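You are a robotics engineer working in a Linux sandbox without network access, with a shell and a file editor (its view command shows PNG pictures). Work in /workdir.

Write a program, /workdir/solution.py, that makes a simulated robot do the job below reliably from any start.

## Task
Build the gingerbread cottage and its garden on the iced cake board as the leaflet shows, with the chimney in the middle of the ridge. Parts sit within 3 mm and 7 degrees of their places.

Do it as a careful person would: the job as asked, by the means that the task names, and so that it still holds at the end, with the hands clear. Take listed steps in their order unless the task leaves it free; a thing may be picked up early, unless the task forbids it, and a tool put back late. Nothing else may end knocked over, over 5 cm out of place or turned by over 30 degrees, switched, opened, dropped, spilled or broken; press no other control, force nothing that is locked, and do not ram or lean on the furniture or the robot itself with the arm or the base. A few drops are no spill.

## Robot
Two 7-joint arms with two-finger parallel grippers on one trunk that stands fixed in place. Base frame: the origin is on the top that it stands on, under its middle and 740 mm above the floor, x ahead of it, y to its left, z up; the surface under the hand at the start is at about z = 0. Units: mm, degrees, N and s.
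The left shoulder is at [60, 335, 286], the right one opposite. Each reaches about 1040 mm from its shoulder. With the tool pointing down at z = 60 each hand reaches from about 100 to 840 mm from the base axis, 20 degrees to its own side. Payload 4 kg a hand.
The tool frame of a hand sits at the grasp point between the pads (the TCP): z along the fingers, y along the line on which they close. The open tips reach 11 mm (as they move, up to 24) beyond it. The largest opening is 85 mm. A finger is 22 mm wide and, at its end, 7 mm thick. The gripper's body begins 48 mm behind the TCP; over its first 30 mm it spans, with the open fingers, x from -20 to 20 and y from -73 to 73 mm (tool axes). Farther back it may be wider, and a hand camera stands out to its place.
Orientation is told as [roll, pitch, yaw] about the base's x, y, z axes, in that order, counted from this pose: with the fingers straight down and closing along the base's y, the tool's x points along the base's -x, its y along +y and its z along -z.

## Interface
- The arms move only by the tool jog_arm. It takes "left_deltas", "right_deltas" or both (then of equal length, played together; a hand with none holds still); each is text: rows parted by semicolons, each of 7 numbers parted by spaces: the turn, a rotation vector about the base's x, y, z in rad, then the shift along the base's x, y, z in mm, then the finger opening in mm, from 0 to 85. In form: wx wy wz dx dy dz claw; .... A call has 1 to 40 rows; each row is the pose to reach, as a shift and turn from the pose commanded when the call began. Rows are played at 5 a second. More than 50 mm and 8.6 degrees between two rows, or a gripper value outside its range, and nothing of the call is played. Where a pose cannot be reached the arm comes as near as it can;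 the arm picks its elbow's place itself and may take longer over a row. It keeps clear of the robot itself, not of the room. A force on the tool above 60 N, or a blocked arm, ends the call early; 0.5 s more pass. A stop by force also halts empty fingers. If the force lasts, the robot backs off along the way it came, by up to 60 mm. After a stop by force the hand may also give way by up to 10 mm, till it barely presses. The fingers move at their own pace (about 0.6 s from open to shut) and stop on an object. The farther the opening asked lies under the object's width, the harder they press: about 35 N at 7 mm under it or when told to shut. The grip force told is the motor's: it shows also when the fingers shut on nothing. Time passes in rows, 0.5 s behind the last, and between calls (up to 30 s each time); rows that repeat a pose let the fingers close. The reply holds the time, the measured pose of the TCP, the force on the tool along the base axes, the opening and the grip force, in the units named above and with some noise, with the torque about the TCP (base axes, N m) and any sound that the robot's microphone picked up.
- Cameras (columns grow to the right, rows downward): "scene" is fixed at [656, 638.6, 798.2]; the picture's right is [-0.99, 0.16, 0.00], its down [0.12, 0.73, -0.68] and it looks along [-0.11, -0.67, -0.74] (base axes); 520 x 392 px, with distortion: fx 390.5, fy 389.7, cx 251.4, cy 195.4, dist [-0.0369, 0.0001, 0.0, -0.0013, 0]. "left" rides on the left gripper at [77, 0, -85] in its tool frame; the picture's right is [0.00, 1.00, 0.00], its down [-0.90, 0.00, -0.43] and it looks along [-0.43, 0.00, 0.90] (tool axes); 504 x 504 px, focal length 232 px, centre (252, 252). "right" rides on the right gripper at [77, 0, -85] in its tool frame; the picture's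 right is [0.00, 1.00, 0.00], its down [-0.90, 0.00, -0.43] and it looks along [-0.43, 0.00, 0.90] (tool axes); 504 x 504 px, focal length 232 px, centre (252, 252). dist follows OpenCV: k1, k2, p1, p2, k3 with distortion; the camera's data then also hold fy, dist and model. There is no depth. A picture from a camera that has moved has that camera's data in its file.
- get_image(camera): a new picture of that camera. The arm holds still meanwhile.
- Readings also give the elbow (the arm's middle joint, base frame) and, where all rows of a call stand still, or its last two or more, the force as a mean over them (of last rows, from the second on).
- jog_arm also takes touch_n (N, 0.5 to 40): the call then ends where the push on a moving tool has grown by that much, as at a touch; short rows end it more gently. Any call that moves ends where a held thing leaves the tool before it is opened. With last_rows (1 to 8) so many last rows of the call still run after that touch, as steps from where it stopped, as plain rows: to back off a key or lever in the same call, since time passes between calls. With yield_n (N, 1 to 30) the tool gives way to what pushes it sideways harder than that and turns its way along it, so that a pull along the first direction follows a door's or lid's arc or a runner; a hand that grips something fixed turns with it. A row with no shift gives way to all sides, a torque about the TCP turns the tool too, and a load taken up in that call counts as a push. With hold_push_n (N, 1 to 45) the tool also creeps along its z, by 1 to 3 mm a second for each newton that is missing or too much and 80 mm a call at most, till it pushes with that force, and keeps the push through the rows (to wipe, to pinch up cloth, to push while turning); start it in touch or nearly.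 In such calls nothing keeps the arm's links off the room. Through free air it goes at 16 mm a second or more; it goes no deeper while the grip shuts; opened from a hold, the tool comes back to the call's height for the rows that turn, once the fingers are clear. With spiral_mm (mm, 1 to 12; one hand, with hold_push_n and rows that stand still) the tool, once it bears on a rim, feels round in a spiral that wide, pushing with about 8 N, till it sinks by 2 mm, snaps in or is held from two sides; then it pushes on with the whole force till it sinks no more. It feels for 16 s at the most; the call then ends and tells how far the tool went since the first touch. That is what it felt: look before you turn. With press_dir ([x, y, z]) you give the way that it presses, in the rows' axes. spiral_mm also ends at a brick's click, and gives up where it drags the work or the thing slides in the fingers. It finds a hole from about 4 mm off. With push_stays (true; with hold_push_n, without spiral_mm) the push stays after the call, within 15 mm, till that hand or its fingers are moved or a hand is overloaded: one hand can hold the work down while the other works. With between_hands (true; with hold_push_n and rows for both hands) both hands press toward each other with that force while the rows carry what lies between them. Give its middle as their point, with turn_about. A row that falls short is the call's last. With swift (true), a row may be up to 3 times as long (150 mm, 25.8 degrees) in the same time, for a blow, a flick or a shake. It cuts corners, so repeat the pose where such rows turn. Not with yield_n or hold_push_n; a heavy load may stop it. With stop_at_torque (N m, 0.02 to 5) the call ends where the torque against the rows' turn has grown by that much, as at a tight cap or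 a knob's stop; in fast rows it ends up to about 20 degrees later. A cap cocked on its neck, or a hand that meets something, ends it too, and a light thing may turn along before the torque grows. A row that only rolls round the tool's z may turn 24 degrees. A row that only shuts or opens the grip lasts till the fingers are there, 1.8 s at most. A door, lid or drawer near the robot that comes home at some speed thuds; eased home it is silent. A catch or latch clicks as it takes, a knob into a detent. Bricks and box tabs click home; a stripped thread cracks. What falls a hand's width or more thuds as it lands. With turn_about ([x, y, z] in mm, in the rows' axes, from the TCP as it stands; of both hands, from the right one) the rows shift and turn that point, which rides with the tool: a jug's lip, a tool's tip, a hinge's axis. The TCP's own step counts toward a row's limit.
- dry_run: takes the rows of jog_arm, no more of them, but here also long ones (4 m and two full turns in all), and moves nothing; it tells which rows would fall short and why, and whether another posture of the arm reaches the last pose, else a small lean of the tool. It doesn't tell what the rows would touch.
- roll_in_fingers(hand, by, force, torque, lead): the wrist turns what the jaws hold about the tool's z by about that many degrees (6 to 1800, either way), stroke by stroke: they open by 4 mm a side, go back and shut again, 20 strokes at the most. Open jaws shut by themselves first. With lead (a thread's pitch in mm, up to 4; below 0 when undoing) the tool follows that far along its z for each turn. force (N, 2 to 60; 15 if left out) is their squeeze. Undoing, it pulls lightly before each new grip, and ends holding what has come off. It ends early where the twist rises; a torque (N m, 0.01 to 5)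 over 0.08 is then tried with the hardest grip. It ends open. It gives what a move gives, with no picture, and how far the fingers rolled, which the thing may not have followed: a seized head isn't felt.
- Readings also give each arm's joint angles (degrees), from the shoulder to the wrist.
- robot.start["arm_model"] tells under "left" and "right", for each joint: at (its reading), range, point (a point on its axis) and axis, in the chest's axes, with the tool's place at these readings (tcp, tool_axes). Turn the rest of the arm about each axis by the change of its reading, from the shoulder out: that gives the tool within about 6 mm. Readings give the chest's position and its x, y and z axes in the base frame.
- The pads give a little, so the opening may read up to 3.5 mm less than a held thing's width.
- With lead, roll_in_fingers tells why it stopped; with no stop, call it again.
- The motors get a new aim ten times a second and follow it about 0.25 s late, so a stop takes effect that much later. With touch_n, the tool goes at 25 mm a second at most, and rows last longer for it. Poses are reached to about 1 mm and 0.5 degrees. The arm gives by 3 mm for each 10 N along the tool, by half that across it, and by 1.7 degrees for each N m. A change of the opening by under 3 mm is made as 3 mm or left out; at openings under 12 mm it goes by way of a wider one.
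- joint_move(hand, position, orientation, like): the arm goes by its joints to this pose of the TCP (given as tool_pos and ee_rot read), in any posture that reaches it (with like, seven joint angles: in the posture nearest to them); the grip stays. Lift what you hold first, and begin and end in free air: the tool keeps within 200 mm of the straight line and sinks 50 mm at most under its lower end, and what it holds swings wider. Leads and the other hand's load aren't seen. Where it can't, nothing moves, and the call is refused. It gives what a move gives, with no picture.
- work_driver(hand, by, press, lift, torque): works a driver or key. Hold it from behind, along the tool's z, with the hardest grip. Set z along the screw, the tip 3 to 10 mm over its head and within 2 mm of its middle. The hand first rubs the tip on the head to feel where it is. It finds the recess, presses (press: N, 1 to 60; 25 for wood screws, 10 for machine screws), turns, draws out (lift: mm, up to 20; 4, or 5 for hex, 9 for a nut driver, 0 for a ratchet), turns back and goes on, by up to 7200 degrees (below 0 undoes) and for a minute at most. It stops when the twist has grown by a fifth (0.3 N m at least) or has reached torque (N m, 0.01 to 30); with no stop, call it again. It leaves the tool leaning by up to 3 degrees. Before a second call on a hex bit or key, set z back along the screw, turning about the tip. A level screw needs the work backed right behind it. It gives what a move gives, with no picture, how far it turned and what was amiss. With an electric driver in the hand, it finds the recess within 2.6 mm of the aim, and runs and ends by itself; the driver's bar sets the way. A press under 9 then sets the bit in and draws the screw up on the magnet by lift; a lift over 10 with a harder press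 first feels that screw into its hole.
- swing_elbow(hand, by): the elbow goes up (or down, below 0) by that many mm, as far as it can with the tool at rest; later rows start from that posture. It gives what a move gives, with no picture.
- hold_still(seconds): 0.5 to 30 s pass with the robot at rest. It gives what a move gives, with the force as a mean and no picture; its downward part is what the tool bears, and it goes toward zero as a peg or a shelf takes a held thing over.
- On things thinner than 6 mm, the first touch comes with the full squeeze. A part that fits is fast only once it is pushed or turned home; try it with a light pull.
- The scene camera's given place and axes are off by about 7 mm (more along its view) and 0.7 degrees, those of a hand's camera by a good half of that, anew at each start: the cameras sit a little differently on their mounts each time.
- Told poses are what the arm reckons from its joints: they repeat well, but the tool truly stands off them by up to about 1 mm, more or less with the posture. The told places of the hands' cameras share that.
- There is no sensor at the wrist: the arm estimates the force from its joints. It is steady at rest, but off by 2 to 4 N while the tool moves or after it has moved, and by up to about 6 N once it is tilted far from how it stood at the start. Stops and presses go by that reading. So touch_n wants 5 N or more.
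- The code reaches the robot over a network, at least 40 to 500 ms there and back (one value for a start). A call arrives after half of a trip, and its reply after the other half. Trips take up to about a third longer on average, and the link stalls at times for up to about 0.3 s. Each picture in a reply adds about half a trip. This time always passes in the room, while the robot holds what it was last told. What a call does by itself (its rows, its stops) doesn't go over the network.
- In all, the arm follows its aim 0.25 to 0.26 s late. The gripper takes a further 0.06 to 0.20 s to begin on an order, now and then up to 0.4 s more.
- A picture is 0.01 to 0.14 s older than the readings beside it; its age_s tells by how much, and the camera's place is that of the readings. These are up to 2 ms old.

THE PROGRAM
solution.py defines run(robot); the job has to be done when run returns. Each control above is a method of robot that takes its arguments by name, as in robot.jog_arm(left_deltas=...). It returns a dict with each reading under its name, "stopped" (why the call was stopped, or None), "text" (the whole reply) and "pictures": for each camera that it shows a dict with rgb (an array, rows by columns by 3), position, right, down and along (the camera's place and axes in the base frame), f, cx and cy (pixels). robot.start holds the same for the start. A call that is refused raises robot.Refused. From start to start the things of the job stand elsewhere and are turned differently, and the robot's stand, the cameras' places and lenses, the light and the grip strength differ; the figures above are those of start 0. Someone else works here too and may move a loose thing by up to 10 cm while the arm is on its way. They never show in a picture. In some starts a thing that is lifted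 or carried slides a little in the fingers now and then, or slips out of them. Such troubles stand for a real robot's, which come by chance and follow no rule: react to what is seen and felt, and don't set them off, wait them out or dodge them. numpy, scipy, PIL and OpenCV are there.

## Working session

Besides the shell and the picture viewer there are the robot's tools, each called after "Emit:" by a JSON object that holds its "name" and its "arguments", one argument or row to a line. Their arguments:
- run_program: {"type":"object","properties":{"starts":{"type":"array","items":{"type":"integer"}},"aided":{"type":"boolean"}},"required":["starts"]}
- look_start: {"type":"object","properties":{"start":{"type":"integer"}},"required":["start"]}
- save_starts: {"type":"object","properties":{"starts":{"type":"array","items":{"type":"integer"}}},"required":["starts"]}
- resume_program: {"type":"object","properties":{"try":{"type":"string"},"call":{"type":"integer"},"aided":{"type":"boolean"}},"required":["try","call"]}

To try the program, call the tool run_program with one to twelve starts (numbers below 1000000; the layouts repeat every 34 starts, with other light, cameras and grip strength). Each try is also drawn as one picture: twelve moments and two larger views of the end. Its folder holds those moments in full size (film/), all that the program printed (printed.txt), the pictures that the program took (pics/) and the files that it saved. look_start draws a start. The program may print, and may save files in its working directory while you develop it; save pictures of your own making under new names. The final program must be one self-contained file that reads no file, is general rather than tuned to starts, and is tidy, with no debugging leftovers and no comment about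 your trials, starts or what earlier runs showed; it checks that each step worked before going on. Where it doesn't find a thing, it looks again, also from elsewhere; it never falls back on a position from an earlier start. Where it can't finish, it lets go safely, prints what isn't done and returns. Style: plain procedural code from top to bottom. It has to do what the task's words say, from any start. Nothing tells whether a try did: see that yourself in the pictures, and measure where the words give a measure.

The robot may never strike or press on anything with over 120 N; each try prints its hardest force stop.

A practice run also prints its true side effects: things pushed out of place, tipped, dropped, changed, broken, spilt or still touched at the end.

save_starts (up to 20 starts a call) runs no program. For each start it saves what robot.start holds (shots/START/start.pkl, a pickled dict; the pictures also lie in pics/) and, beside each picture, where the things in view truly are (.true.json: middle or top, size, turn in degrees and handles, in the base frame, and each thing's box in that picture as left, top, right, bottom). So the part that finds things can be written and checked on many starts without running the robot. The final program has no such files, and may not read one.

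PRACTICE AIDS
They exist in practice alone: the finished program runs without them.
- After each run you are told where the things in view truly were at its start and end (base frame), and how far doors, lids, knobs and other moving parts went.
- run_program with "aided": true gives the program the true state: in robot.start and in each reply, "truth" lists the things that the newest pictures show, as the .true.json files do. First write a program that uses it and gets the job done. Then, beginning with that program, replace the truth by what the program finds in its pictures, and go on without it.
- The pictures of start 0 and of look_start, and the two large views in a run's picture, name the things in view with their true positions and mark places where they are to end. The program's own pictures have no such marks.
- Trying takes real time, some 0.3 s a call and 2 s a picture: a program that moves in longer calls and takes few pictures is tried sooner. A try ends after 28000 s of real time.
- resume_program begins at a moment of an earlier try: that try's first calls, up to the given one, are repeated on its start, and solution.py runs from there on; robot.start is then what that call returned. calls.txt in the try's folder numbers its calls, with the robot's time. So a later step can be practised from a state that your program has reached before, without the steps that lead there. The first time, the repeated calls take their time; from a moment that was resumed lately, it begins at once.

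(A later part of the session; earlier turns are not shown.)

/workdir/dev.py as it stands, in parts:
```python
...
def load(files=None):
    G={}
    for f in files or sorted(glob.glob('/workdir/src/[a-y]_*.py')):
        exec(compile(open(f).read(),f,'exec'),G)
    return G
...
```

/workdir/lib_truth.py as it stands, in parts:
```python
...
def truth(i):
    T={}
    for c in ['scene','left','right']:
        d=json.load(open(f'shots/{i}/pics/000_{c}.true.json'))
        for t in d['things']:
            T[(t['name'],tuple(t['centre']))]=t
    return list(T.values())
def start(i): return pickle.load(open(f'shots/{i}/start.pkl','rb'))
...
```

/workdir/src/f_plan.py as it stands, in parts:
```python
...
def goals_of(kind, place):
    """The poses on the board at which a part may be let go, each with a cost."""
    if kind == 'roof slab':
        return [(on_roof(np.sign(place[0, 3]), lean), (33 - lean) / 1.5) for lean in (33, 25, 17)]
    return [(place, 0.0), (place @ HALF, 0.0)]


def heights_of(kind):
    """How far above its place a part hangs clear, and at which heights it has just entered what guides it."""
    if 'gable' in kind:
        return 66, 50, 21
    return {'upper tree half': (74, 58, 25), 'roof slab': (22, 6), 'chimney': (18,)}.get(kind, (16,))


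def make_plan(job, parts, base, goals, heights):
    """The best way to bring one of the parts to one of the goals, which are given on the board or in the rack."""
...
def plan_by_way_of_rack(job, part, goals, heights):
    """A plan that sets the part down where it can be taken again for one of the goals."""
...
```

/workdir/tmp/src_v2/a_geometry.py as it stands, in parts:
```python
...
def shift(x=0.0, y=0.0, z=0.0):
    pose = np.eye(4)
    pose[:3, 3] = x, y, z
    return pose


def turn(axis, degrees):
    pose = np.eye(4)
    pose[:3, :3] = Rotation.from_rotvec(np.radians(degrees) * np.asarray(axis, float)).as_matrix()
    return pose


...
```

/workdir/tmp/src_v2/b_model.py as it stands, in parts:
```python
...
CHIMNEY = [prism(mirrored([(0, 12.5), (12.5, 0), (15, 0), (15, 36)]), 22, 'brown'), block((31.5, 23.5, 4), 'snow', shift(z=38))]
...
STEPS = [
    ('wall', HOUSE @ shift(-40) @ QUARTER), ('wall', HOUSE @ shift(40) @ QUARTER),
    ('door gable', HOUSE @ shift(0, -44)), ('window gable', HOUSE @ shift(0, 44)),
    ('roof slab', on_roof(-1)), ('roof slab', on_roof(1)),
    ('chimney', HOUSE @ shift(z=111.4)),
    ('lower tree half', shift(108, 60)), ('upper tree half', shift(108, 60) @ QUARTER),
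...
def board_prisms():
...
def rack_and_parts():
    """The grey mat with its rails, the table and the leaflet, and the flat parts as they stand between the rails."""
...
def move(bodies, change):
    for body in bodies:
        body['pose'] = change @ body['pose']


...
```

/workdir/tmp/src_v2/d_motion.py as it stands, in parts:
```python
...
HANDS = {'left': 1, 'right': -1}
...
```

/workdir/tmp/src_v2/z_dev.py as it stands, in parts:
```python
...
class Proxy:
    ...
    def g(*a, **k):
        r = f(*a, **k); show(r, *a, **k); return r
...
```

```bash
cd /workdir && cat src/f_plan.py src/g_task.py src/z_dev.py check.py brief.py tmp/t_plan.py dev.py lib_truth.py
```

```text
# ---------------------------------------------------------------- choosing a hand and a grip

def grips_of(part):
    """The ways to hold a part: the tool's pose in the part's frame, the width between the pads and a cost."""
    kind, ways = part['kind'], []
    if kind == 'chimney':
        ways += [(yaw, tilt, height, 32 if yaw % 180 else 24, (3 if yaw % 180 else 0) + (height - 27) / 2)
                 for yaw in (0, 90, 180, 270) for tilt in (0, 20, -20) for height in (27, 37)]
        ways += [(yaw, tilt, 31, 32 if yaw % 180 else 24, 0)
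                 for yaw in (0, 90, 180, 270) for tilt in (35, -35, 45, -45, 55, -55, 70, -70, 90, -90)]
    else:
        ways += [(yaw, tilt, KINDS[kind][2] + 9 + abs(tilt) / 9, THICK, 0)
                 for yaw in (0, 180) for tilt in (0, 12, -12, 24, -24, 36, -36)]
    if kind == 'cat':
        ways += [(yaw, tilt, 44, 26, 0) for yaw in (90, 270) for tilt in (0, 15, -15)]
    return [(shift(z=height) @ turn(Z, yaw) @ turn(Y, tilt) @ shift(z=14.5 if abs(tilt) < 30 or width == THICK else 20) @ DOWN,
             width, cost + abs(tilt) / 4) for yaw, tilt, height, width, cost in ways]


def goals_of(kind, place):
    """The poses on the board at which a part may be let go, each with a cost."""
    if kind == 'roof slab':
        return [(on_roof(np.sign(place[0, 3]), lean), (33 - lean) / 1.5) for lean in (33, 25, 17)]
    return [(place, 0.0), (place @ HALF, 0.0)]


def heights_of(kind):
    """How far above its place a part hangs clear, and at which heights it has just entered what guides it."""
    if 'gable' in kind:
        return 66, 50, 21
    return {'upper tree half': (74, 58, 25), 'roof slab': (22, 6), 'chimney': (18,)}.get(kind, (16,))


def make_plan(job, parts, base, goals, heights):
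    """The best way to bring one of the parts to one of the goals, which are given on the board or in the rack."""
    options = []
    for part in parts:
        for grip, width, grip_cost in grips_of(part):
            for goal, goal_cost in goals:
                take, leave = part['pose'] @ grip, job[base]['pose'] @ goal @ grip
                if max(take[2, 2], leave[2, 2]) > -0.4:
                    continue
                for hand in HANDS:
                    ends = [take, shift(z=70) @ take, leave, shift(z=heights[0] + 50) @ leave]
                    room = min(room_at(job, hand, tool) for tool in ends)
                    rival = rest_pose(other_than(hand))[:2, 3]
                    apartness = min(norm(tool[:2, 3] - WRIST * share * tool[:2, 2] - rival) for tool in ends for share in (0, 1))
                    if room > 2 and apartness > 210:
                        cost = grip_cost + goal_cost + 60 / room + (3 if job[hand]['parked'] else 0)
                        cost += max(-HANDS[hand] * take[1, 3], 0) / 25
                        options.append(dict(cost=cost, hand=hand, part=part, grip=grip, width=width, base=base, goal=goal,
                                            heights=heights))
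    best = None
    for option in sorted(options, key=lambda option: option['cost']):
        if best and option['cost'] > best['cost']:
            break
        hand = [dict(pose=np.eye(4), prisms=gripper_prisms(option['width'] + 7))]
        ends = [option['part']['pose'] @ option['grip'], job[base]['pose'] @ option['goal'] @ option['grip']]
        gap = clearance(hand, [shift(z=z) @ tool for tool in ends for z in (0, 25, 50)], scenery(job, option['part']), 12)
        option['cost'] += 60 / max(gap, 0.01) - 5
        if gap > 2 and (not best or option['cost'] < best['cost']):
            best = option
    return best


def stops_for(job, part):
    """Free places in the rack's frame where a part can wait: between rails, or on the mat for the chimney."""
    if part['kind'] == 'chimney':
        lying = inv(shift(part['pose'][0, 3], part['pose'][1, 3], dots_of([part])[:, 2].min())) @ part['pose']
        stops = [shift(x, y) @ turn(Z, yaw) @ lying for x in (40, 120) for y in (370, -370) for yaw in range(0, 360, 30)]
    else:
        stops = [other['home'] @ flip for other in job['parts'] for flip in (np.eye(4), HALF)
                 if other['kind'] != 'chimney' and KINDS[other['kind']][1] >= 120]
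    others = [body for body in scenery(job, part) if body is not job['rack']]
    return [stop for stop in stops if distance(others, apply(job['rack']['pose'] @ stop @ inv(part['pose']), dots_of([part])), 15) == 15]


def plan_by_way_of_rack(job, part, goals, heights):
    """A plan that sets the part down where it can be taken again for one of the goals."""
    stops = []
    for stop in stops_for(job, part):
        waiting = dict(part, pose=job['rack']['pose'] @ stop)
        later = dict(job, parts=[waiting if other is part else other for other in job['parts']])
        plan = make_plan(later, [waiting], 'board', goals, heights)
        if plan:
            stops.append((stop, plan['cost']))
    return make_plan(job, [part], 'rack', stops, (18,))


# ---------------------------------------------------------------- taking and placing

def top_of(body):
    return dots_of([body])[:, 2].max()


def squeeze(job, hand, width):
    """Shuts the fingers just enough for a light hold, for gingerbread breaks under a full one."""
    for under in (0.5, 0.55, 0.6, 0.65, 0.7, 0.7, 0.75) if width == THICK else (0.3, 0.6, 0.9, 1.2, 1.5, 1.8, 2.2, 2.6):
        set_fingers(job, hand, width - under)
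        if job['reply'][hand + '_grasp_force'] > 2.2:
            return True
        set_fingers(job, hand, width + 7)
    return False


def take(job, plan):
    """Looks at the part from close by, grips it and lifts it, and tells whether that worked."""
    hand, part, grip = plan['hand'], plan['part'], plan['grip']
    job[hand]['opening'] = plan['width'] + 7
    planned = middle_of(part)
    rise = shift(z=top_of(part) + 50 - (part['pose'] @ grip)[2, 3])
    if not any(examine(job, hand, part, spot) for spot in vantages(job, hand, part, rise @ part['pose'] @ grip)[:3]):
        part['on'] = 'lost'
        return False
    if max(apart(planned, middle_of(part))) > 5 or not travel(job, hand, rise @ part['pose'] @ grip):
        return False
    if not glide(job, hand, part['pose'] @ grip, touch_n=10) or not squeeze(job, hand, plan['width']):
        glide(job, hand, rise @ job[hand]['aim'])
        return False
    view = look(job, hand)
    if part['on'] != 'table':
        locate(job, part['on'], view)
    if part['on'] != 'board':
        part['rest'] = inv(job['rack']['pose']) @ part['pose']
    error = untwist(inv(part['pose'] @ grip) @ job[hand]['aim']) * (1, 0, 1, 0, 1, 0)
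    part.update(on=hand, held=inv(grip @ twist(error)))
    plan['taken'] = part['held']
    glide(job, hand, shift(z=20) @ job[hand]['aim'], pace=8)
    return True


def holds(job, hand):
    return job['reply'][hand + '_grasp_force'] > 0.8


def watch(job, plan):
    """Finds the held part and the base below it in one view, and tells whether both are there."""
    hand, part = plan['hand'], plan['part']
    view = look(job, hand)
    tool = job[hand]['aim']
    between_pads = tool @ shift(z=10) @ turn(Y, np.degrees(np.arctan2(-tool[2, 0], -tool[2, 2])))
    located = locate(job, plan['base'], view)
    seen = refit(job, part, view, between_pads, (0.7, 0.7, 0.7, 2, 0.4, 0.7))
    part['held'] = inv(tool) @ part['pose']
    if located and roofing(plan):
        for gable in gables_of(job):
            change, match = fit(view, [gable], all_but(job, [gable]), gable['pose'] @ shift(z=30), (0.4, 0.6, 0.2, 0.6, 0.2, 0.6))
            move([gable] if match > 0.45 else [], change)
    return located and seen


def roofing(plan):
    return plan['part']['kind'] == 'roof slab' and plan['base'] == 'board'


def gables_of(job):
    return [part for part in job['parts'] if 'gable' in part['kind']]


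def seat_of(job, plan):
    """Where the held part is to be let go. A slab follows the gables' pegs, a little to one side after each miss."""
    seat = job[plan['base']]['pose'] @ plan['goal']
    if not roofing(plan):
        return seat
    pegs = [min(apply(inv(seat) @ gable['pose'], [(-61, 0, 58), (61, 0, 58)]), key=norm) for gable in gables_of(job)]
    return seat @ shift(np.mean(pegs, axis=0)[0] + (0, 1, -1, 0, 2, -2)[plan['part']['misses'] % 6])


def hover(job, plan):
    """Brings the held part over its seat and tells whether it hangs there steadily."""
    hand, part = plan['hand'], plan['part']
    above = shift(z=plan['heights'][0])
    for _ in range(5):
        travel(job, hand, above @ seat_of(job, plan) @ inv(part['held']))
        if not holds(job, hand):
            return False
        if watch(job, plan) and max(apart(above @ seat_of(job, plan), part['pose'])) < 3:
            return True
    return False


def slid(plan):
    """Whether the part has moved too far in the fingers to be set in precisely."""
    x, _, z, _, tip, _ = abs(untwist(inv(plan['taken']) @ plan['part']['held']))
    return x > 4 or z > 9 or tip > 3


def lower(job, plan):
    """Lowers the held part by stages and tells whether it went home without being pushed off its way.

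    A slab that has found the pegs is drawn to the middle of its play in the last stage."""
    hand, part, base = plan['hand'], plan['part'], job[plan['base']]
    foot = [(x, 0, 0) for x in dots_of([dict(part, pose=np.eye(4))])[:, 0].max() * np.array([-0.8, 0.8])]
    stages = [shift(z=height) @ inv(base['pose']) @ seat_of(job, plan) for height in plan['heights']]
    stages.append(shift(z=0.6 if roofing(plan) else 0.2) @ plan['goal'])
    tools = [base['pose'] @ stage @ inv(part['held']) for stage in stages]
    glide(job, hand, tools[0])
    for stage, tool in zip(stages[1:], tools[1:]):
        before = part['held']
        glide(job, hand, tool, pace=5, touch_n=9)
        if not holds(job, hand):
            return False
        watch(job, plan)
        pushed = norm(apply(part['held'], foot) - apply(before, foot), axis=1).max()
        off = norm(apply(part['pose'], foot) - apply(base['pose'] @ stage, foot), axis=1).max()
        if off > 3.2 or pushed > 1.8 and roofing(plan) and tool is tools[1]:
            part['misses'] += 1
            glide(job, hand, shift(z=tools[0][2, 3] + 5 - job[hand]['aim'][2, 3]) @ job[hand]['aim'], pace=8)
            return False
    return True


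def let_go(job, plan):
    """Opens the fingers and draws them off upward. A slab is first let down on to the gables."""
    hand, part = plan['hand'], plan['part']
    loose = part['kind'] == 'chimney' and plan['base'] == 'rack'
    part.update(on='table' if loose else plan['base'], pose=job[plan['base']]['pose'] @ plan['goal'])
    if roofing(plan):
        side = np.sign(plan['goal'][0, 3])
        edge = (0, THICK / 2, 88)
        sink = apply(job['board']['pose'] @ on_roof(side, 35), edge) - apply(part['pose'], edge)
        opening = 14 + max(norm(sink) / 4 - 1, 0)
        set_fingers(job, hand, opening)
        back = shift(*(-part['pose'][:3, 1] * (opening - THICK) / 2 + sink + 6 * part['pose'][:3, 2]))
        glide(job, hand, back @ job[hand]['aim'], pace=4)
        glide(job, hand, shift(*(25 * part['pose'][:3, 2])) @ job[hand]['aim'], pace=4)
        part['pose'] = job['board']['pose'] @ on_roof(side)
    else:
        set_fingers(job, hand, plan['width'] + 7)
    tips = job[hand]['aim'][2, 3] - 30
    glide(job, hand, shift(z=max(top_of(part) + 15 - tips, 15)) @ job[hand]['aim'], pace=10)


def put(job, plan):
    """Sets the held part in and tells whether that worked. If not, the part goes back to where it rested."""
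    hand, part = plan['hand'], plan['part']
    for _ in range(3):
        if not hover(job, plan) or slid(plan):
            break
        if lower(job, plan):
            let_go(job, plan)
            return True
    if holds(job, hand):
        set_back(job, plan)
    else:
        part['on'] = 'lost'
        set_fingers(job, hand, plan['width'] + 7)
    return False


def set_back(job, plan):
    """Sets the held part down where it rested, or else at another free place."""
    hand, part = plan['hand'], plan['part']

    def room(goal):
        tool = job['rack']['pose'] @ goal @ inv(part['held'])
        return min(room_at(job, hand, tool), clearance(carried(job, hand)[:1], [tool, shift(z=25) @ tool], scenery(job), 6))

    stops = stops_for(job, dict(part, pose=job[plan['base']]['pose'] @ plan['goal']))
    plan = dict(plan, base='rack', heights=(18,), goal=max([part['rest']] + stops, key=room))
    hover(job, plan)
    if not lower(job, plan):
        hover(job, plan)
        glide(job, hand, seat_of(job, plan) @ inv(part['held']), pace=5, touch_n=9)
    let_go(job, plan)


def stands_at(job, part, place):
    """Whether the part is at its place. It cannot have sunk into what bears it, though it may seem so."""
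    found = middle_of(part)
    for flip in (np.eye(4), HALF):
        wanted = middle_of(dict(part, pose=job['board']['pose'] @ place @ flip))
        x, y, z = found[:3, 3] - wanted[:3, 3]
        if norm((x, y, max(z, 0))) < 3 and apart(found, wanted)[1] < 5:
            return True
    return False


def inspect(job, plan, place):
    """Tells whether the part that was let go stands at its place."""
    hand, part = plan['hand'], plan['part']
    return any(examine(job, hand, part, spot) and stands_at(job, part, place) for spot in vantages(job, hand, part, job[hand]['aim'])[:3])


# ---------------------------------------------------------------- the job

def start_job(robot):
    rack, parts = rack_and_parts()
    chimney = dict(kind='chimney', pose=shift(z=-500), prisms=CHIMNEY, on='lost', misses=0)
    job = dict(robot=robot, reply=robot.start, rack=rack, parts=parts + [chimney], chimney=chimney, shoulder={},
               board=dict(pose=np.eye(4), prisms=board_prisms()))
    for hand in HANDS:
        tool, lens = tool_pose(robot.start, hand), view_of(robot.start['pictures'][hand])
        job[hand] = dict(aim=tool, opening=14.0, parked=False, lens=lens, mount=inv(tool) @ lens['told'], correction=np.eye(4))
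        job['shoulder'][hand] = np.add(robot.start['chest position'], robot.start['arm_model'][hand]['point'][1])
    return job


def find_things(job):
    """Finds the board and the rack, and how the cameras sit on the hands."""
    views = [view_of(picture) for picture in job['robot'].start['pictures'].values()]
    for hand in HANDS:
        park(job, hand)
    views.append(look(job, 'scene'))
    for base in ('board', 'rack'):
        level(job, base)
        move(group(job, base), seek(job, base, views))
    for hand in ('right', 'left'):
        calibrate(job, hand)
    travel(job, 'left', job['rack']['pose'] @ shift(130, 200, 200) @ QUARTER @ DOWN)
    view = look(job, 'left')
    move(group(job, 'rack'), seek(job, 'rack', [view], 30))
    if not locate(job, 'rack', view):
        raise RuntimeError('the parts could not be found')


def build(job, kind, place):
    """Does one step of the leaflet, with new tries where it fails."""
    parts = [part for part in job['parts'] if part['kind'] == kind and part['on'] != 'board']
    goals, heights = goals_of(kind, place), heights_of(kind)
    for _ in range(10):
        if kind == 'chimney' and parts[0]['on'] == 'lost':
            survey(job)
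        if any(part['on'] == 'lost' for part in parts):
            break
        plan = make_plan(job, parts, 'board', goals, heights) or plan_by_way_of_rack(job, parts[0], goals, heights)
        if not plan:
            break
        parts = [plan['part']]
        if take(job, plan) and put(job, plan) and plan['base'] == 'board' and inspect(job, plan, place):
            return
    raise RuntimeError('the %s is not in its place' % kind)


def run(robot):
    job = start_job(robot)
    try:
        find_things(job)
        for kind, place in STEPS:
            build(job, kind, place)
    except (RuntimeError, robot.Refused) as trouble:
        print('Not done:', trouble)
    for hand in HANDS:
        park(job, hand)


# ================================================================ DEV HARNESS
import pickle, time, traceback, sys
LOG = open('log.txt', 'w')
REC = dict(views=[], fits=[], truth=[], calls=[])
DEV = dict(job=None, calls=0, t0=time.time())
np.set_printoptions(precision=2, suppress=True, linewidth=200)
def say(*a):
    print(DEV['calls'], *a, file=LOG, flush=True)
def nm(b):
    return b.get('kind') or ('board' if b['prisms'] is DEV['job']['board']['prisms'] else 'rack')
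def true_of(part):
    T = [t for t in DEV.get('truth', []) if part['kind'].split()[-1] in t['name'] and part['kind'].split()[0] in t['name']]
    c = middle_of(part)[:3, 3]
    if not T: return 'unseen'
    t = min(T, key=lambda t: norm(t['centre'] - c))
    e = (t['centre'] - c) @ part['pose'][:3, :3]
    return 'true-est %s yaw %.0f tilt %s' % (e.round(1), (t['yaw'] - heading(part['pose']) + 90) % 180 - 90, t['tilt'])
class Proxy:
    def __init__(s, r): s.r = r; s.start = r.start; s.Refused = r.Refused
    def __getattr__(s, n):
        def f(**k):
            DEV['calls'] += 1
            try: r = getattr(s.r, n)(**k)
            except s.r.Refused as e:
                say('REFUSED', n, e); raise
            REC['calls'].append((DEV['calls'], n, {a: b for a, b in r.items() if a not in ('pictures', 'truth', 'text')}))
            if 'truth' in r:
                DEV['truth'] = r['truth']; REC['truth'].append((DEV['calls'], r['truth']))
            if r.get('stopped'): say('  STOPPED', n, r['stopped'], r.get('left_force'), r.get('right_force'))
            if r.get('heard'): say('  HEARD', r['heard'])
            if n == 'jog_arm':
                for h in HANDS:
                    j = r[h + '_joint angles']
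                    if h + '_deltas' in k and (j[1] < 6 or max(abs(j[0]), abs(j[2]), abs(j[4]), abs(j[6])) > 170 or abs(j[5]) > 115): say('  JOINTS', h, j)
                    if h + '_deltas' in k and DEV['job'] and any(p['on'] == h for p in DEV['job']['parts']) and r[h + '_grasp_force'] < 1.5: say('  LOWGRIP', r[h + '_grasp_force'], r[h + '_finger_gap'])
            return r
        return f
def hook(name, show):
    f = globals()[name]
    def g(*a, **k):
        r = f(*a, **k); show(r, *a, **k); return r
    globals()[name] = g
def slim(b): return {k: v for k, v in b.items() if k != 'prisms'} | dict(name=nm(b))
def on_look(v, job, cam):
    v['id'] = len(REC['views'])
    REC['views'].append(dict(call=DEV['calls'], cam=cam, view={k: x for k, x in v.items() if k not in ('hues', 'hands')}, tools={h: job[h]['aim'] for h in HANDS},
        gaps={h: job['reply'][h + '_finger_gap'] for h in HANDS}, bodies=[slim(b) for b in [job['rack'], job['board']] + job['parts']], truth=DEV.get('truth')))
def on_fit(r, view, bodies, others, frame, slack, reaches=None):
    REC['fits'].append(dict(view=view.get('id'), bodies=[slim(b) for b in bodies], others=[slim(b) for b in others], frame=frame, slack=slack, reaches=reaches, change=r[0], match=r[1]))
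    b = bodies[0]
    say('  fit', len(REC['fits']) - 1, 'v', view.get('id'), nm(b), 'm %.2f' % r[1], untwist(inv(frame) @ r[0] @ frame), true_of(dict(b, pose=r[0] @ b['pose'])) if 'kind' in b else '')
def on_plan(r, job, parts, base, goals, heights):
    if job is DEV['job']: say('PLAN', parts[0]['kind'], r and (r['hand'], base, 'tilt %.0f w %s cost %.0f' % (np.degrees(np.arccos(-r['grip'][2, 2])), r['width'], r['cost'])), 't', job['reply']['t'], 'real %.0f' % (time.time() - DEV['t0']))
def on_watch(r, job, plan):
    p = plan['part']
    say('  watch', r, 'slid', untwist(inv(plan['taken']) @ p['held']), 'off', untwist(inv(seat_of(job, plan)) @ p['pose']), 'aside %.1f' % (inv(job[plan['base']]['pose'] @ plan['goal']) @ seat_of(job, plan))[0, 3], true_of(p), 'F', job['reply'][plan['hand'] + '_grasp_force'])
def on_stands(r, job, part, place):
    e = [untwist(inv(middle_of(dict(part, pose=job['board']['pose'] @ place @ f))) @ middle_of(part)) for f in (np.eye(4), HALF)]
    say('  stands', r, min(e, key=norm), true_of(part))
hook('start_job', lambda j, r: DEV.update(job=j))
hook('look', on_look); hook('fit', on_fit); hook('make_plan', on_plan); hook('watch', on_watch); hook('stands_at', on_stands)
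hook('scan', lambda r, v, p, o, f, s: r[1] > 2 and say('  SCAN', p['kind'], 'gain %.1f' % r[1], untwist(inv(f) @ r[0] @ f)[[0, 2, 4]]))
hook('search', lambda r, *a, **k: say('  SEARCH', r[:2, 3], round(heading(r))))
hook('calibrate', lambda r, job, h: say('CALIB', h, untwist(job[h]['correction'])))
hook('spot_chimney', lambda r, job, v, *a: say('  spot', 'yes' if r else 'no', middle_of(job['chimney'])[:3, 3], true_of(job['chimney']) if r else ''))
hook('squeeze', lambda r, job, h, w: say('  squeeze', r, round(job[h]['opening'], 2), job['reply'][h + '_finger_gap'], job['reply'][h + '_grasp_force']))
for _n in ('take', 'put', 'hover', 'lower', 'inspect', 'set_back'):
    hook(_n, lambda r, *a, _n=_n: say(' ' + _n.upper(), r))
real_run = run
def run(robot):
    try: real_run(Proxy(robot))
    except Exception: say(traceback.format_exc())
    finally:
        say('END real %.0f' % (time.time() - DEV['t0']))
        for c in ('scene', 'left', 'right'):
            r = robot.get_image(camera=c)
            if 'truth' in r: REC['truth'].append((-1, r['truth']))
        pickle.dump(REC, open('rec.pkl', 'wb'))
"""End-state check of tries against the truth that the harness recorded."""
import sys,pickle,numpy as np,re,glob
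sys.path.insert(0,'/workdir')
from dev import load
G=load();shift,turn,apply,inv,Z=(G[k] for k in('shift','turn','apply','inv','Z'))
def centre(kind):
    pr=G['CHIMNEY'] if kind=='chimney' else [G['prism'](G['KINDS'][kind][0],7.,'brown')]
    d=G['dots_of']([dict(pose=np.eye(4),prisms=pr)]);return (d.min(0)+d.max(0))/2
def same(kind,name): return kind.split()[-1] in name and kind.split()[0] in name
def judge(T):
    b=[t for t in T if 'board' in t['name']][0];B=shift(*b['centre'][:2],23)@turn(Z,b['yaw']);out=[]
    for kind,place in G['STEPS']:
        P=B@place;c=apply(P,centre(kind));C=[t for t in T if same(kind,t['name'])]
        if not C: out.append((kind,None,None,None));continue
        t=min(C,key=lambda t:np.linalg.norm(t['centre']-c))
        out.append((kind,np.linalg.norm(t['centre']-c),(t['yaw']-G['heading'](P)+90)%180-90,abs(t.get('tilt',0)-(45 if 'slab' in kind else 0)) if 'tilt' in t else 0))
    return out
def show(o):
    bad=[f"{k}: unseen" if d is None else f"{k}: {d:.1f}mm yaw {y:.0f} tilt {t}" for k,d,y,t in o if d is None or d>2.6 or abs(y)>5 or t>5]
    ok=[x for x in o if x[1] is not None]
    return ('BAD '+'; '.join(bad) if bad else 'OK')+'  | worst %.1f mm (%s), yaw %.0f, tilt %.0f'%(max(x[1] for x in ok),max(ok,key=lambda x:x[1])[0],max(abs(x[2]) for x in ok),max(x[3] for x in ok))
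if __name__=='__main__':
  for run in sys.argv[1:]:
    R=pickle.load(open(run+'/rec.pkl','rb'))
    L=[T for c,T in R['truth'] if c==-1]
    T=list({(t['name'],tuple(t['centre'])):t for X in L for t in X}.values())
    print(run,show(judge(T)) if T else 'no truth',open(run+'/log.txt').read().strip().split('\n')[-1])
"""Shows only the notable lines of a try's log."""
import sys,re,numpy as np
for run in sys.argv[1:]:
    print('==',run);plan=None
    for l in open(run+'/log.txt'):
        l=l.rstrip();show=False
        if 'PLAN' in l: plan=l;continue
        if re.search('STOPPED|HEARD|JOINTS|LOWGRIP|REFUSED|False|Error|Traceback|File|NOTE|SCAN|SET_BACK',l): show=True
        m=re.search(r'true-est \[([^\]]*)\]',l)
        if m and np.abs(np.array(m.group(1).split(),float)).max()>2.4: show=True
        m=re.search(r' m ([\d.]+) ',l)
        if m and float(m.group(1))<0.6: show=True
        if show:
            if plan: print(plan[:110]);plan=None
            print(re.sub(r' +',' ',l)[:170])
import sys,time;sys.path.insert(0,'.')
from dev import *
globals().update(load())
from lib_truth import *
def truejob(i):
    s=start(i);T=truth(i);g=lambda n:[t for t in T if n in t['name']][0]
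    b=g('cake');a=np.array(g('door')['centre'][:2]);w=np.array(g('window')['centre'][:2]);v=w-a
    B=shift(*b['centre'][:2],23)@turn(Z,b['yaw']);R=shift(*(a+w)/2,9)@turn(Z,np.degrees(np.arctan2(v[1],v[0]))-90)
    rack,parts=rack_and_parts();move([rack]+parts,R)
    c=g('chim')
    return dict(rack=rack,parts=parts,board=dict(pose=B,prisms=board_prisms()),shoulder={h:np.array([60,335*k,286.]) for h,k in HANDS.items()},left=dict(parked=True),right=dict(parked=True)),c
if __name__=='__main__':
  for i in eval(sys.argv[1]):
    job,c=truejob(i);out=[];t=time.time()
    P=shift(*c['centre'])@turn(Z,c['yaw'])@(turn(Y,90) if c['tilt']>45 else np.eye(4))@shift(z=-20)
    job['parts'].append(dict(kind='chimney',pose=P,prisms=CHIMNEY,on='table'))
    for kind,place in STEPS:
        cand=[p for p in job['parts'] if p['kind']==kind and p['on']!='board']
        pl=make_plan(job,cand,job['board'],goals_of(kind,place),hover_height(kind))
        if pl is None:
            pl=plan_by_way_of_rack(job,cand[0],goals_of(kind,place),hover_height(kind))
            if pl:
                out.append(f"[{pl['hand'][0]}{np.degrees(np.arccos(-pl['grip'][2,2])):.0f} {pl['goal'][:2,3]}]");cand[0]['pose']=job['rack']['pose']@pl['goal']
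                pl=make_plan(job,cand,job['board'],goals_of(kind,place),hover_height(kind))
        if pl is None: out.append('NONE');p=cand[0]
        else:
            p=pl['part'];tl=np.degrees(np.arccos(-pl['grip'][2,2]));ln=np.degrees(np.arccos(pl['goal'][2,2]))
            out.append(f"{pl['hand'][0]}{tl:.0f}"+(f"/{ln:.0f}" if ln>1 else '')+(f'w{pl["width"]}' if pl['width']>7 else '')+f":{pl['cost']:.0f}")
            for h in HANDS:job[h]['parked']=h!=pl['hand']
        p['on']='board';p['pose']=job['board']['pose']@place
    print(i,c['tilt'],' '.join(out[6:]),round(time.time()-t))
import glob,pickle,sys,time,os
def load(files=None):
    G={}
    for f in files or sorted(glob.glob('/workdir/src/[a-y]_*.py')):
        exec(compile(open(f).read(),f,'exec'),G)
    return G
def overlay(G,view,bodies,others,k=3,crop=None):
    import cv2,numpy as np
    im=cv2.resize(view['rgb'],None,fx=k,fy=k,interpolation=cv2.INTER_CUBIC)
    pts,n,c=G['outline_points'](view,bodies,others)
    if len(pts):
        px=G['project'](view,pts)[0];off,seen=G['edge_offsets'](view,px,n,c,2)
        for p,d,s,cc in zip(px,off,seen,c):
            q=((p+0.5)*k-0.5).round().astype(int)
            cv2.circle(im,tuple(q),1,((0,255,0) if cc[3] else (0,255,255)) if s and abs(d)<0.9 else ((255,255,0) if cc[3] else (255,0,255)),-1)
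    if crop: im=im[crop[1]*k:crop[3]*k,crop[0]*k:crop[2]*k]
    return im
def recload(run):
    return pickle.load(open(run+'/rec.pkl','rb'))
def review(G,R,i):
    """rebuild view i with hues and hand"""
    import numpy as np
    V=R['views'][i];v=dict(V['view'])
    r,g,b=np.moveaxis(v['rgb'].astype(np.float32),2,0);v['hues']=np.dstack([r-g,g-b,b,2*np.log(r+20)])
    v['hands']=[dict(pose=V['tools'][h],prisms=G['gripper_prisms'](V['gaps'][h]+1)) for h in V['tools']]
    return v
def rebody(G,b):
    b=dict(b);n=b['name']
    if n=='board': b['prisms']=G.setdefault('_bp',None) or G['board_prisms']();G['_bp']=b['prisms']
    elif n=='rack': b['prisms']=G.setdefault('_rp',None) or G['rack_and_parts']()[0]['prisms'];G['_rp']=b['prisms']
    elif n=='chimney': b['prisms']=G['CHIMNEY']
    else: b['prisms']=[G['prism'](G['KINDS'][n][0],7.0,'brown')]
    return b
def showfit(G,R,k,zoom=2,crop=None,after=True):
    F=R['fits'][k];bs=[rebody(G,b) for b in F['bodies']];os_=[rebody(G,b) for b in F['others']]
    if after: G['move'](bs,F['change'])
    return [overlay(G,review(G,R,i),bs,os_,zoom,crop) for i in [F['view']]]
import json,pickle,numpy as np,os
def truth(i):
    T={}
    for c in ['scene','left','right']:
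        d=json.load(open(f'shots/{i}/pics/000_{c}.true.json'))
        for t in d['things']:
            T[(t['name'],tuple(t['centre']))]=t
    return list(T.values())
def start(i): return pickle.load(open(f'shots/{i}/start.pkl','rb'))
ALL=[i for i in range(34) if i!=31]
```

```bash
cd /workdir && cat > tmp/t_plan.py <<'EOF'
import sys,time;sys.path.insert(0,'.')
from dev import *
globals().update(load())
from lib_truth import *
def truejob(i):
    s=start(i);T=truth(i);g=lambda n:[t for t in T if n in t['name']][0]
    b=g('cake');a=np.array(g('door')['centre'][:2]);w=np.array(g('window')['centre'][:2]);v=w-a
    B=shift(*b['centre'][:2],23)@turn(Z,b['yaw']);R=shift(*(a+w)/2,9)@turn(Z,np.degrees(np.arctan2(v[1],v[0]))-90)
    rack,parts=rack_and_parts();move([rack]+parts,R)
    c=g('chim')
    sh={h:np.add(s['chest position'],s['arm_model'][h]['point'][1]) for h in HANDS}
    return dict(rack=rack,parts=parts,board=dict(pose=B,prisms=board_prisms()),shoulder=sh,left=dict(parked=True),right=dict(parked=True)),c
if __name__=='__main__':
  for i in eval(sys.argv[1]):
    job,c=truejob(i);out=[];t=time.time()
    P=shift(*c['centre'])@turn(Z,c['yaw'])@(turn(Y,90) if c['tilt']>45 else np.eye(4))@shift(z=-20)
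    job['parts'].append(dict(kind='chimney',pose=P,prisms=CHIMNEY,on='table'))
    for kind,place in STEPS:
        cand=[p for p in job['parts'] if p['kind']==kind and p['on']!='board']
        pl=make_plan(job,cand,'board',goals_of(kind,place),heights_of(kind))
        if pl is None:
            pl=plan_by_way_of_rack(job,cand[0],goals_of(kind,place),heights_of(kind))
            if pl:
                out.append(f"[{pl['hand'][0]}{np.degrees(np.arccos(-pl['grip'][2,2])):.0f} {pl['goal'][:2,3].round()}]");cand[0]['pose']=job['rack']['pose']@pl['goal']
                pl=make_plan(job,cand,'board',goals_of(kind,place),heights_of(kind))
        if pl is None: out.append('NONE');p=cand[0]
        else:
            p=pl['part'];tl=np.degrees(np.arccos(-pl['grip'][2,2]));ln=np.degrees(np.arccos(pl['goal'][2,2]))
            out.append(f"{pl['hand'][0]}{tl:.0f}"+(f"/{ln:.0f}" if ln>1 else '')+(f'w{pl["width"]}' if pl['width']>7 else '')+f":{pl['cost']:.0f}")
            for h in HANDS:job[h]['parked']=h!=pl['hand']
        p['on']='board';p['pose']=job['board']['pose']@place
    print(i,c['tilt'],' '.join(out),round(time.time()-t),flush=True)
EOF
(timeout 570 python3 tmp/t_plan.py "ALL[:17]" > tmp/p1.txt 2>&1 &) ; timeout 570 python3 tmp/t_plan.py "ALL[17:]" > tmp/p2.txt 2>&1; sleep 5; cat tmp/p1.txt tmp/p2.txt
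```

```text
0 0 l0:5 r0:5 r0:3 l0:7 r0/33:5 l0/25:12 l0w24:2 l0:4 l12:18 r24:12 r12:5 r0:1 r0w26:2 r0:6 l0:9 3
1 0 r0:5 l0:5 r0:6 l0:6 l12/33:7 r0/25:11 r0w32:9 l0:5 l12:18 r0:5 r0:2 r0:2 r0w26:2 r0:7 l12:16 3
2 0 r0:5 l0:5 r0:6 l0:6 l0/33:2 r0/25:12 l0w24:5 l0:2 l0:16 r0:5 r0:2 r0:1 r0w26:1 r0:6 l0:9 3
3 0 l0:5 r0:5 r0:6 l0:7 l0/33:3 r0/25:12 l0w24:5 l0:2 l0:17 r0:5 r0:2 r0:2 r0w26:2 r0:6 l0:9 3
4 0 l0:5 r0:5 r0:4 l0:6 l0/33:2 r0/25:11 l0w24:5 l0:2 l0:17 r0:5 r0:2 l0:8 r0w26:5 r0:7 l0:9 3
5 0 r0:5 l0:5 r0:6 l12:9 l0/33:2 r0/17:17 l0w24:6 l0:2 l0:16 r0:7 r12:5 r0:2 r0w26:2 l0:9 r0:9 3
6 0 l0:5 r0:5 r0:3 l0:6 l0/33:3 r0/25:11 l0w24:5 l0:2 l0:17 r0:5 r0:2 r0:5 r0w26:1 r0:6 l0:9 3
7 88 l0:5 r0:5 r0:3 l0:6 l0/33:3 r0/25:11 [l90 [ 40. 370.]] l55w24:23 l0:2 l0:17 r0:5 r0:2 r0:3 r0w26:1 r0:6 l0:9 7
8 88 l0:5 l0:8 l0:4 l0:2 l0/33:2 l0/25:12 [l90 [ 40. 370.]] l45w24:19 l0:2 l12:18 r12:12 r0:5 r0:7 r15w26:8 r0:8 l0:15 11
9 88 r0:5 l0:5 r0:7 l0:6 l0/33:3 r0/25:12 l55w24:24 l0:2 l0:17 r0:5 r0:2 r0:2 r0w26:1 r0:6 l0:9 3
10 0 l0:5 r0:5 r0:3 l0:6 l0/33:3 r0/25:11 l0w24:6 l0:2 l0:17 r0:5 r0:2 r0:4 r0w26:1 r0:6 l0:9 3
11 0 l0:5 r0:5 r0:3 l0:6 l0/33:2 r0/25:11 l0w32:13 l0:2 l0:17 r0:5 r0:2 r0:2 r0w26:1 r0:6 l0:9 3
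12 0 r0:5 l0:5 r0:6 l0:6 l0/33:3 r0/25:12 l0w24:6 l0:2 l0:17 r0:5 r0:2 r0:3 r0w26:1 r0:6 l0:9 3
13 88 r0:5 l0:5 r0:7 l0:8 l0/33:3 r0/25:12 [l90 [120. 370.]] l45w24:24 l0:2 l0:17 r0:5 r0:2 r0:2 r0w26:2 r0:6 l0:9 8
14 0 l0:5 r0:5 r0:2 l0:6 l0/33:3 r0/25:11 l0w24:5 l0:2 l0:17 r0:5 r0:2 r0:5 r0w26:1 r0:6 l0:9 3
15 88 l0:5 r0:5 r12:5 l0:6 l0/33:2 l0/25:17 [l90 [ 40. 370.]] l45w24:21 l0:2 l0:16 r12:9 r24:8 r0:2 [r0 [  65. -245.]] l0w26:10 l0:6 r0:10 14
17 88 r0:5 l0:5 r0:5 l0:6 l0/33:3 r0/25:11 [l90 [  40. -370.]] r45w24:20 l0:5 l0:17 r0:5 r0:2 r12:6 r0w26:2 r0:7 l0:9 10
18 0 r0:5 l0:5 r0:6 l0:5 l24/33:10 r0/25:11 l0w24:5 l0:3 l12:19 r0:5 r0:2 r0:2 r0w26:2 r0:7 l12:16 3
19 0 r0:5 l0:5 r0:6 l0:6 l0/33:2 r0/25:12 l0w24:5 l0:2 l0:17 r0:5 r0:2 r0:2 r0w26:1 r0:6 l0:9 3
20 88 l0:5 r0:5 r0:3 l0:6 l0/33:3 r0/25:11 [l90 [120. 370.]] l55w24:24 l0:2 l0:17 r0:5 r0:2 r0:4 r0w26:1 r0:6 l0:9 8
21 0 l0:5 r0:5 r0:3 l0:5 l0/33:2 r0/25:12 l0w24:5 l0:2 l0:16 r0:5 r0:2 r0:1 r0w26:1 r0:6 l0:9 3
22 0 r0:5 l0:5 r0:6 l0:8 l0/33:2 r0/17:17 l0w24:5 l0:2 l0:16 r0:5 r0:3 r0:2 r0w26:2 r0:8 l0:10 3
23 0 l0:5 r0:5 r0:3 l0:6 l0/33:3 r0/25:12 l0w24:5 l0:2 l0:17 r0:5 r0:2 r0:3 r0w26:1 r0:6 l0:9 3
24 88 l0:5 r0:5 r0:3 l0:5 l0/33:2 r0/25:12 [l90 [120. 370.]] l55w24:23 l0:2 l0:16 r0:5 r0:2 r0:2 r0w26:1 r0:6 l0:9 7
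25 0 r0:5 l0:5 r0:7 l0:6 l0/33:2 r0/25:12 r0w24:3 l0:5 l0:17 r0:5 r0:2 r0:2 r0w26:1 r0:6 l0:9 3
26 0 l0:5 r0:5 r0:3 l0:6 l0/33:3 r0/25:12 l0w24:5 l0:2 l0:17 r0:5 r0:2 r0:3 r0w26:1 r0:6 l0:9 3
27 0 l0:5 r0:5 r0:3 l0:6 l0/33:3 r0/25:12 l0w24:6 l0:2 l0:17 r0:5 r0:2 r0:3 r0w26:1 r0:6 l0:9 3
28 88 r0:5 l0:5 r0:6 l12:9 l0/33:2 r0/17:17 [l90 [120. 370.]] l55w24:23 l0:2 l0:16 r0:5 r0:3 r0:2 r0w26:2 r0:8 l0:10 7
29 0 l0:4 l0:8 l0:5 l0:2 r0/33:9 l0/25:11 l0w24:19 l0:3 l12:21 r24:12 r0:3 r12:6 r15w26:7 r0:8 l0:11 3
30 90 r0:5 l0:5 r0:6 l0:6 l0/33:3 r0/25:12 [l90 [ 40. 370.]] l45w24:23 l0:2 l0:17 r0:5 r0:2 r0:2 r0w26:1 r0:6 l0:9 7
32 0 r0:5 l0:5 r0:6 l0:5 l0/33:2 r0/25:12 l0w24:5 l0:2 l0:16 r0:5 r0:2 r0:1 r0w26:1 r0:6 l0:9 3
33 0 r0:5 l0:5 r0:7 l0:8 l0/33:3 r0/25:12 l0w24:5 l0:2 l0:17 r0:5 r0:2 r0:2 r0w26:2 r0:6 l0:9 3
```

```bash
cd /workdir && sleep 20; tail -n 3 tmp/p1.txt; python3 brief.py runs/015_start14 runs/015_start6 runs/015_start11 | cut -c1-170 | head -120
```

```text
14 0 l0:5 r0:5 r0:2 l0:6 l0/33:3 r0/25:11 l0w24:5 l0:2 l0:17 r0:5 r0:2 r0:5 r0w26:1 r0:6 l0:9 3
15 88 l0:5 r0:5 r12:5 l0:6 l0/33:2 l0/25:17 [l90 [ 40. 370.]] l45w24:21 l0:2 l0:16 r12:9 r24:8 r0:2 [r0 [  65. -245.]] l0w26:10 l0:6 r0:10 14
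16 88 r0:5 l0:5 r0:6 l0:6 l12/33:6 r0/25:11 l45w24:22 l0:2 l0:16 r0:5 r0:2 r0:2 r0w26:2 r0:7 l12:15 3
== runs/015_start14
5 fit 0 v 1 board m 0.57 [-7.77 5.02 -1.37 -0.13 -0.08 -1.21]
121 PLAN roof slab ('left', 'board', 'tilt 0 w 7.0 cost 2') t 244.9 real 395
139 squeeze False 14.0 14.0 0.0
140 TAKE False
140 PLAN roof slab ('left', 'board', 'tilt 0 w 7.0 cost 2') t 278.9 real 457
142 SCAN roof slab gain 5.4 [-0. -2. 0.]
154 fit 71 v 39 window gable m 0.59 [-0.1 0.03 0. 0.05 0.01 0.04] true-est [-0.9 -1.3 0.9] yaw 0 tilt 0
160 PLAN roof slab ('right', 'board', 'tilt 0 w 7.0 cost 10') t 313.2 real 524
164 SCAN roof slab gain 2.8 [ 0. -1. 0.]
173 SCAN roof slab gain 2.1 [-1. 7. -0.]
176 fit 84 v 44 window gable m 0.54 [ 0.1 0.15 -0.01 -0.03 0.01 0.04] true-est [-1.2 -0.3 0.7] yaw 0 tilt 0
178 fit 88 v 45 window gable m 0.56 [ 0.14 0.12 -0.01 -0.02 0.01 0.04] true-est [-1.1 -0.5 0.8] yaw 0 tilt 0
184 SCAN roof slab gain 2.9 [-1. 0. 1.]
188 fit 91 v 47 board m 0.00 [ 0. 0. 0. 0. -0. 0.]
188 fit 92 v 47 board m 0.01 [-0.19 0.41 -0. -0. 0. 0.07]
190 PLAN chimney ('left', 'board', 'tilt 0 w 24 cost 1') t 384.0 real 643
212 SCAN chimney gain 4.7 [ 0. -2. 0.]
212 PLAN lower tree half ('left', 'board', 'tilt 0 w 7.0 cost 2') t 435.9 real 723
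230 LOWGRIP 1.4 6.8
236 PLAN upper tree half ('left', 'board', 'tilt 0 w 7.0 cost 16') t 479.7 real 804
238 SCAN upper tree half gain 2.1 [-2. 0. 1.]
254 squeeze False 14.0 14.0 0.0
255 TAKE False
285 PLAN tall sunflower ('right', 'board', 'tilt 0 w 7.0 cost 4') t 560.8 real 960
305 squeeze False 14.0 14.0 0.1
306 TAKE False
306 PLAN tall sunflower ('right', 'board', 'tilt 0 w 7.0 cost 1') t 598.7 real 1018
318 SCAN tall sunflower gain 2.1 [ 1. -1. -1.]
356 PLAN cat ('right', 'board', 'tilt 0 w 26 cost 1') t 689.5 real 1171
374 fit 166 v 86 cat m 0.37 [-0.33 -0. -0.21 1.55 -0.02 -0.06] true-est [-1.8 0. 0.2] yaw 0 tilt 0
374 watch False slid [-0.09 0.64 0.57 -0.08 0.21 -0.01] off [ 0.09 0.05 0.83 -0.28 -0.04 -0.04] aside 0.0 true-est [-1.2 0.4 0.3] yaw 0 tilt 0 F 2.0
== runs/015_start6
5 fit 0 v 1 board m 0.11 [ 2.14 -2.6 0.34 0.43 0.48 0.67]
23 PLAN wall ('left', 'board', 'tilt 0 w 7.0 cost 1') t 70.4 real 72
30 LOWGRIP 1.2 6.9
35 SCAN wall gain 6.0 [ 1. -4. 1.]
36 LOWGRIP 1.4 6.9
36 LOWER False
45 PLAN wall ('right', 'board', 'tilt 0 w 7.0 cost 4') t 109.2 real 138
59 SCAN wall gain 13.5 [ 0. -5. 2.]
59 fit 31 v 20 wall m 0.93 [0.06 0.03 0.63 0.12 0.76 0.07] true-est [-0.1 0.7 -3.3] yaw 0 tilt 3
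59 watch True slid [ 2.46 -0.18 4.2 -0.09 -2.76 -0. ] off [ 1.78 0.6 6.23 0.06 -3.04 0.08] aside 0.0 true-est [-0.1 0.7 -3.3] yaw 0 tilt 3 F 4.7
60 LOWER False
62 fit 33 v 21 wall m 0.91 [-0.35 -0.04 0.13 -0.03 -0.25 0.05] true-est [ 0.3 -0.1 -3. ] yaw 0 tilt 0
62 watch True slid [ 1.92 -0.17 4.04 -0.12 -2.51 -0.06] off [ 0.94 -0.7 13.86 -0.1 0.03 -0.07] aside 0.0 true-est [ 0.3 -0.1 -3. ] yaw 0 tilt 0 F 4.8
65 fit 35 v 22 wall m 0.84 [-0.05 -0.11 0.15 0.1 -0.22 0.13] true-est [ 0.4 0.1 -2.7] yaw 0 tilt 0
65 watch True slid [ 1.7 0.01 3.88 -0.02 -2.29 -0.18] off [-0.12 0.06 2.74 0.08 0.27 -0.19] aside 0.0 true-est [ 0.4 0.1 -2.7] yaw 0 tilt 0 F 4.8
115 PLAN roof slab ('left', 'board', 'tilt 0 w 7.0 cost 2') t 244.5 real 377
117 SCAN roof slab gain 2.8 [ 0. -1. -0.]
135 PLAN roof slab ('right', 'board', 'tilt 0 w 7.0 cost 10') t 286.1 real 450
139 SCAN roof slab gain 2.5 [ 0. -1. 0.]
151 fit 95 v 48 window gable m 0.43 [ 0.02 0.04 -0. 0.01 0. 0.06] true-est [-0.5 -1.2 1.1] yaw -1 tilt 0
157 SCAN roof slab gain 2.8 [-0. -1. 0.]
161 fit 98 v 50 board m 0.00 [ 0. 0. 0. 0. 0. -0.]
161 fit 99 v 50 board m 0.00 [-0. 0. 0. 0. -0. -0.]
163 PLAN chimney ('left', 'board', 'tilt 0 w 24 cost 1') t 355.2 real 560
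178 SCAN chimney gain 3.8 [-1. 2. -0.]
261 PLAN short sunflower ('right', 'board', 'tilt 0 w 7.0 cost 3') t 548.2 real 888
270 fit 156 v 81 board m 0.05 [-1.3 -2.74 0.05 0.01 -0.01 -0. ]
273 fit 159 v 82 board m 0.05 [ 1.33 0.84 0.18 -0.03 -0.04 0.01]
277 PLAN cat ('right', 'board', 'tilt 0 w 26 cost 1') t 584.4 real 954
295 fit 169 v 87 cat m 0.42 [-0.16 -0.03 -0.17 -1.09 0.02 0.02] true-est [-0.3 -1. -0. ] yaw 0 tilt 0
295 watch False slid [ 0.18 0.41 0.52 -0.06 -0.06 -0.08] off [ 0.49 -0.42 0.63 -0.09 0.05 -0.05] aside 0.0 true-est [-0.7 -0.8 0.1] yaw 0 tilt 0 F 3.2
== runs/015_start11
5 fit 0 v 1 board m 0.09 [-0.86 1.33 0.81 -1.08 -2.03 -0.88]
7 fit 2 v 2 board m 0.23 [ 2.48 -4.52 -1.14 0.61 0.32 0.1 ]
11 fit 5 v 4 board m 0.23 [ 1.23 5.98 1.02 -1.42 0.09 -0.06]
41 PLAN wall ('right', 'board', 'tilt 0 w 7.0 cost 4') t 98.4 real 125
57 SCAN wall gain 9.1 [-1. -2. 3.]
58 LOWER False
223 PLAN tall sunflower ('right', 'board', 'tilt 0 w 7.0 cost 4') t 449.7 real 728
237 SCAN tall sunflower gain 2.5 [ 1. -1. -1.]
241 PLAN short sunflower ('right', 'board', 'tilt 0 w 7.0 cost 2') t 491.6 real 793
243 SCAN short sunflower gain 2.6 [ 1. -0. -1.]
273 PLAN cat ('right', 'board', 'tilt 0 w 26 cost 1') t 555.3 real 905
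291 fit 165 v 86 cat m 0.52 [-0.01 -0.01 -0.06 -0.58 0.04 -0.01] true-est [0.5 1.7 0.2] yaw -0 tilt 0
```

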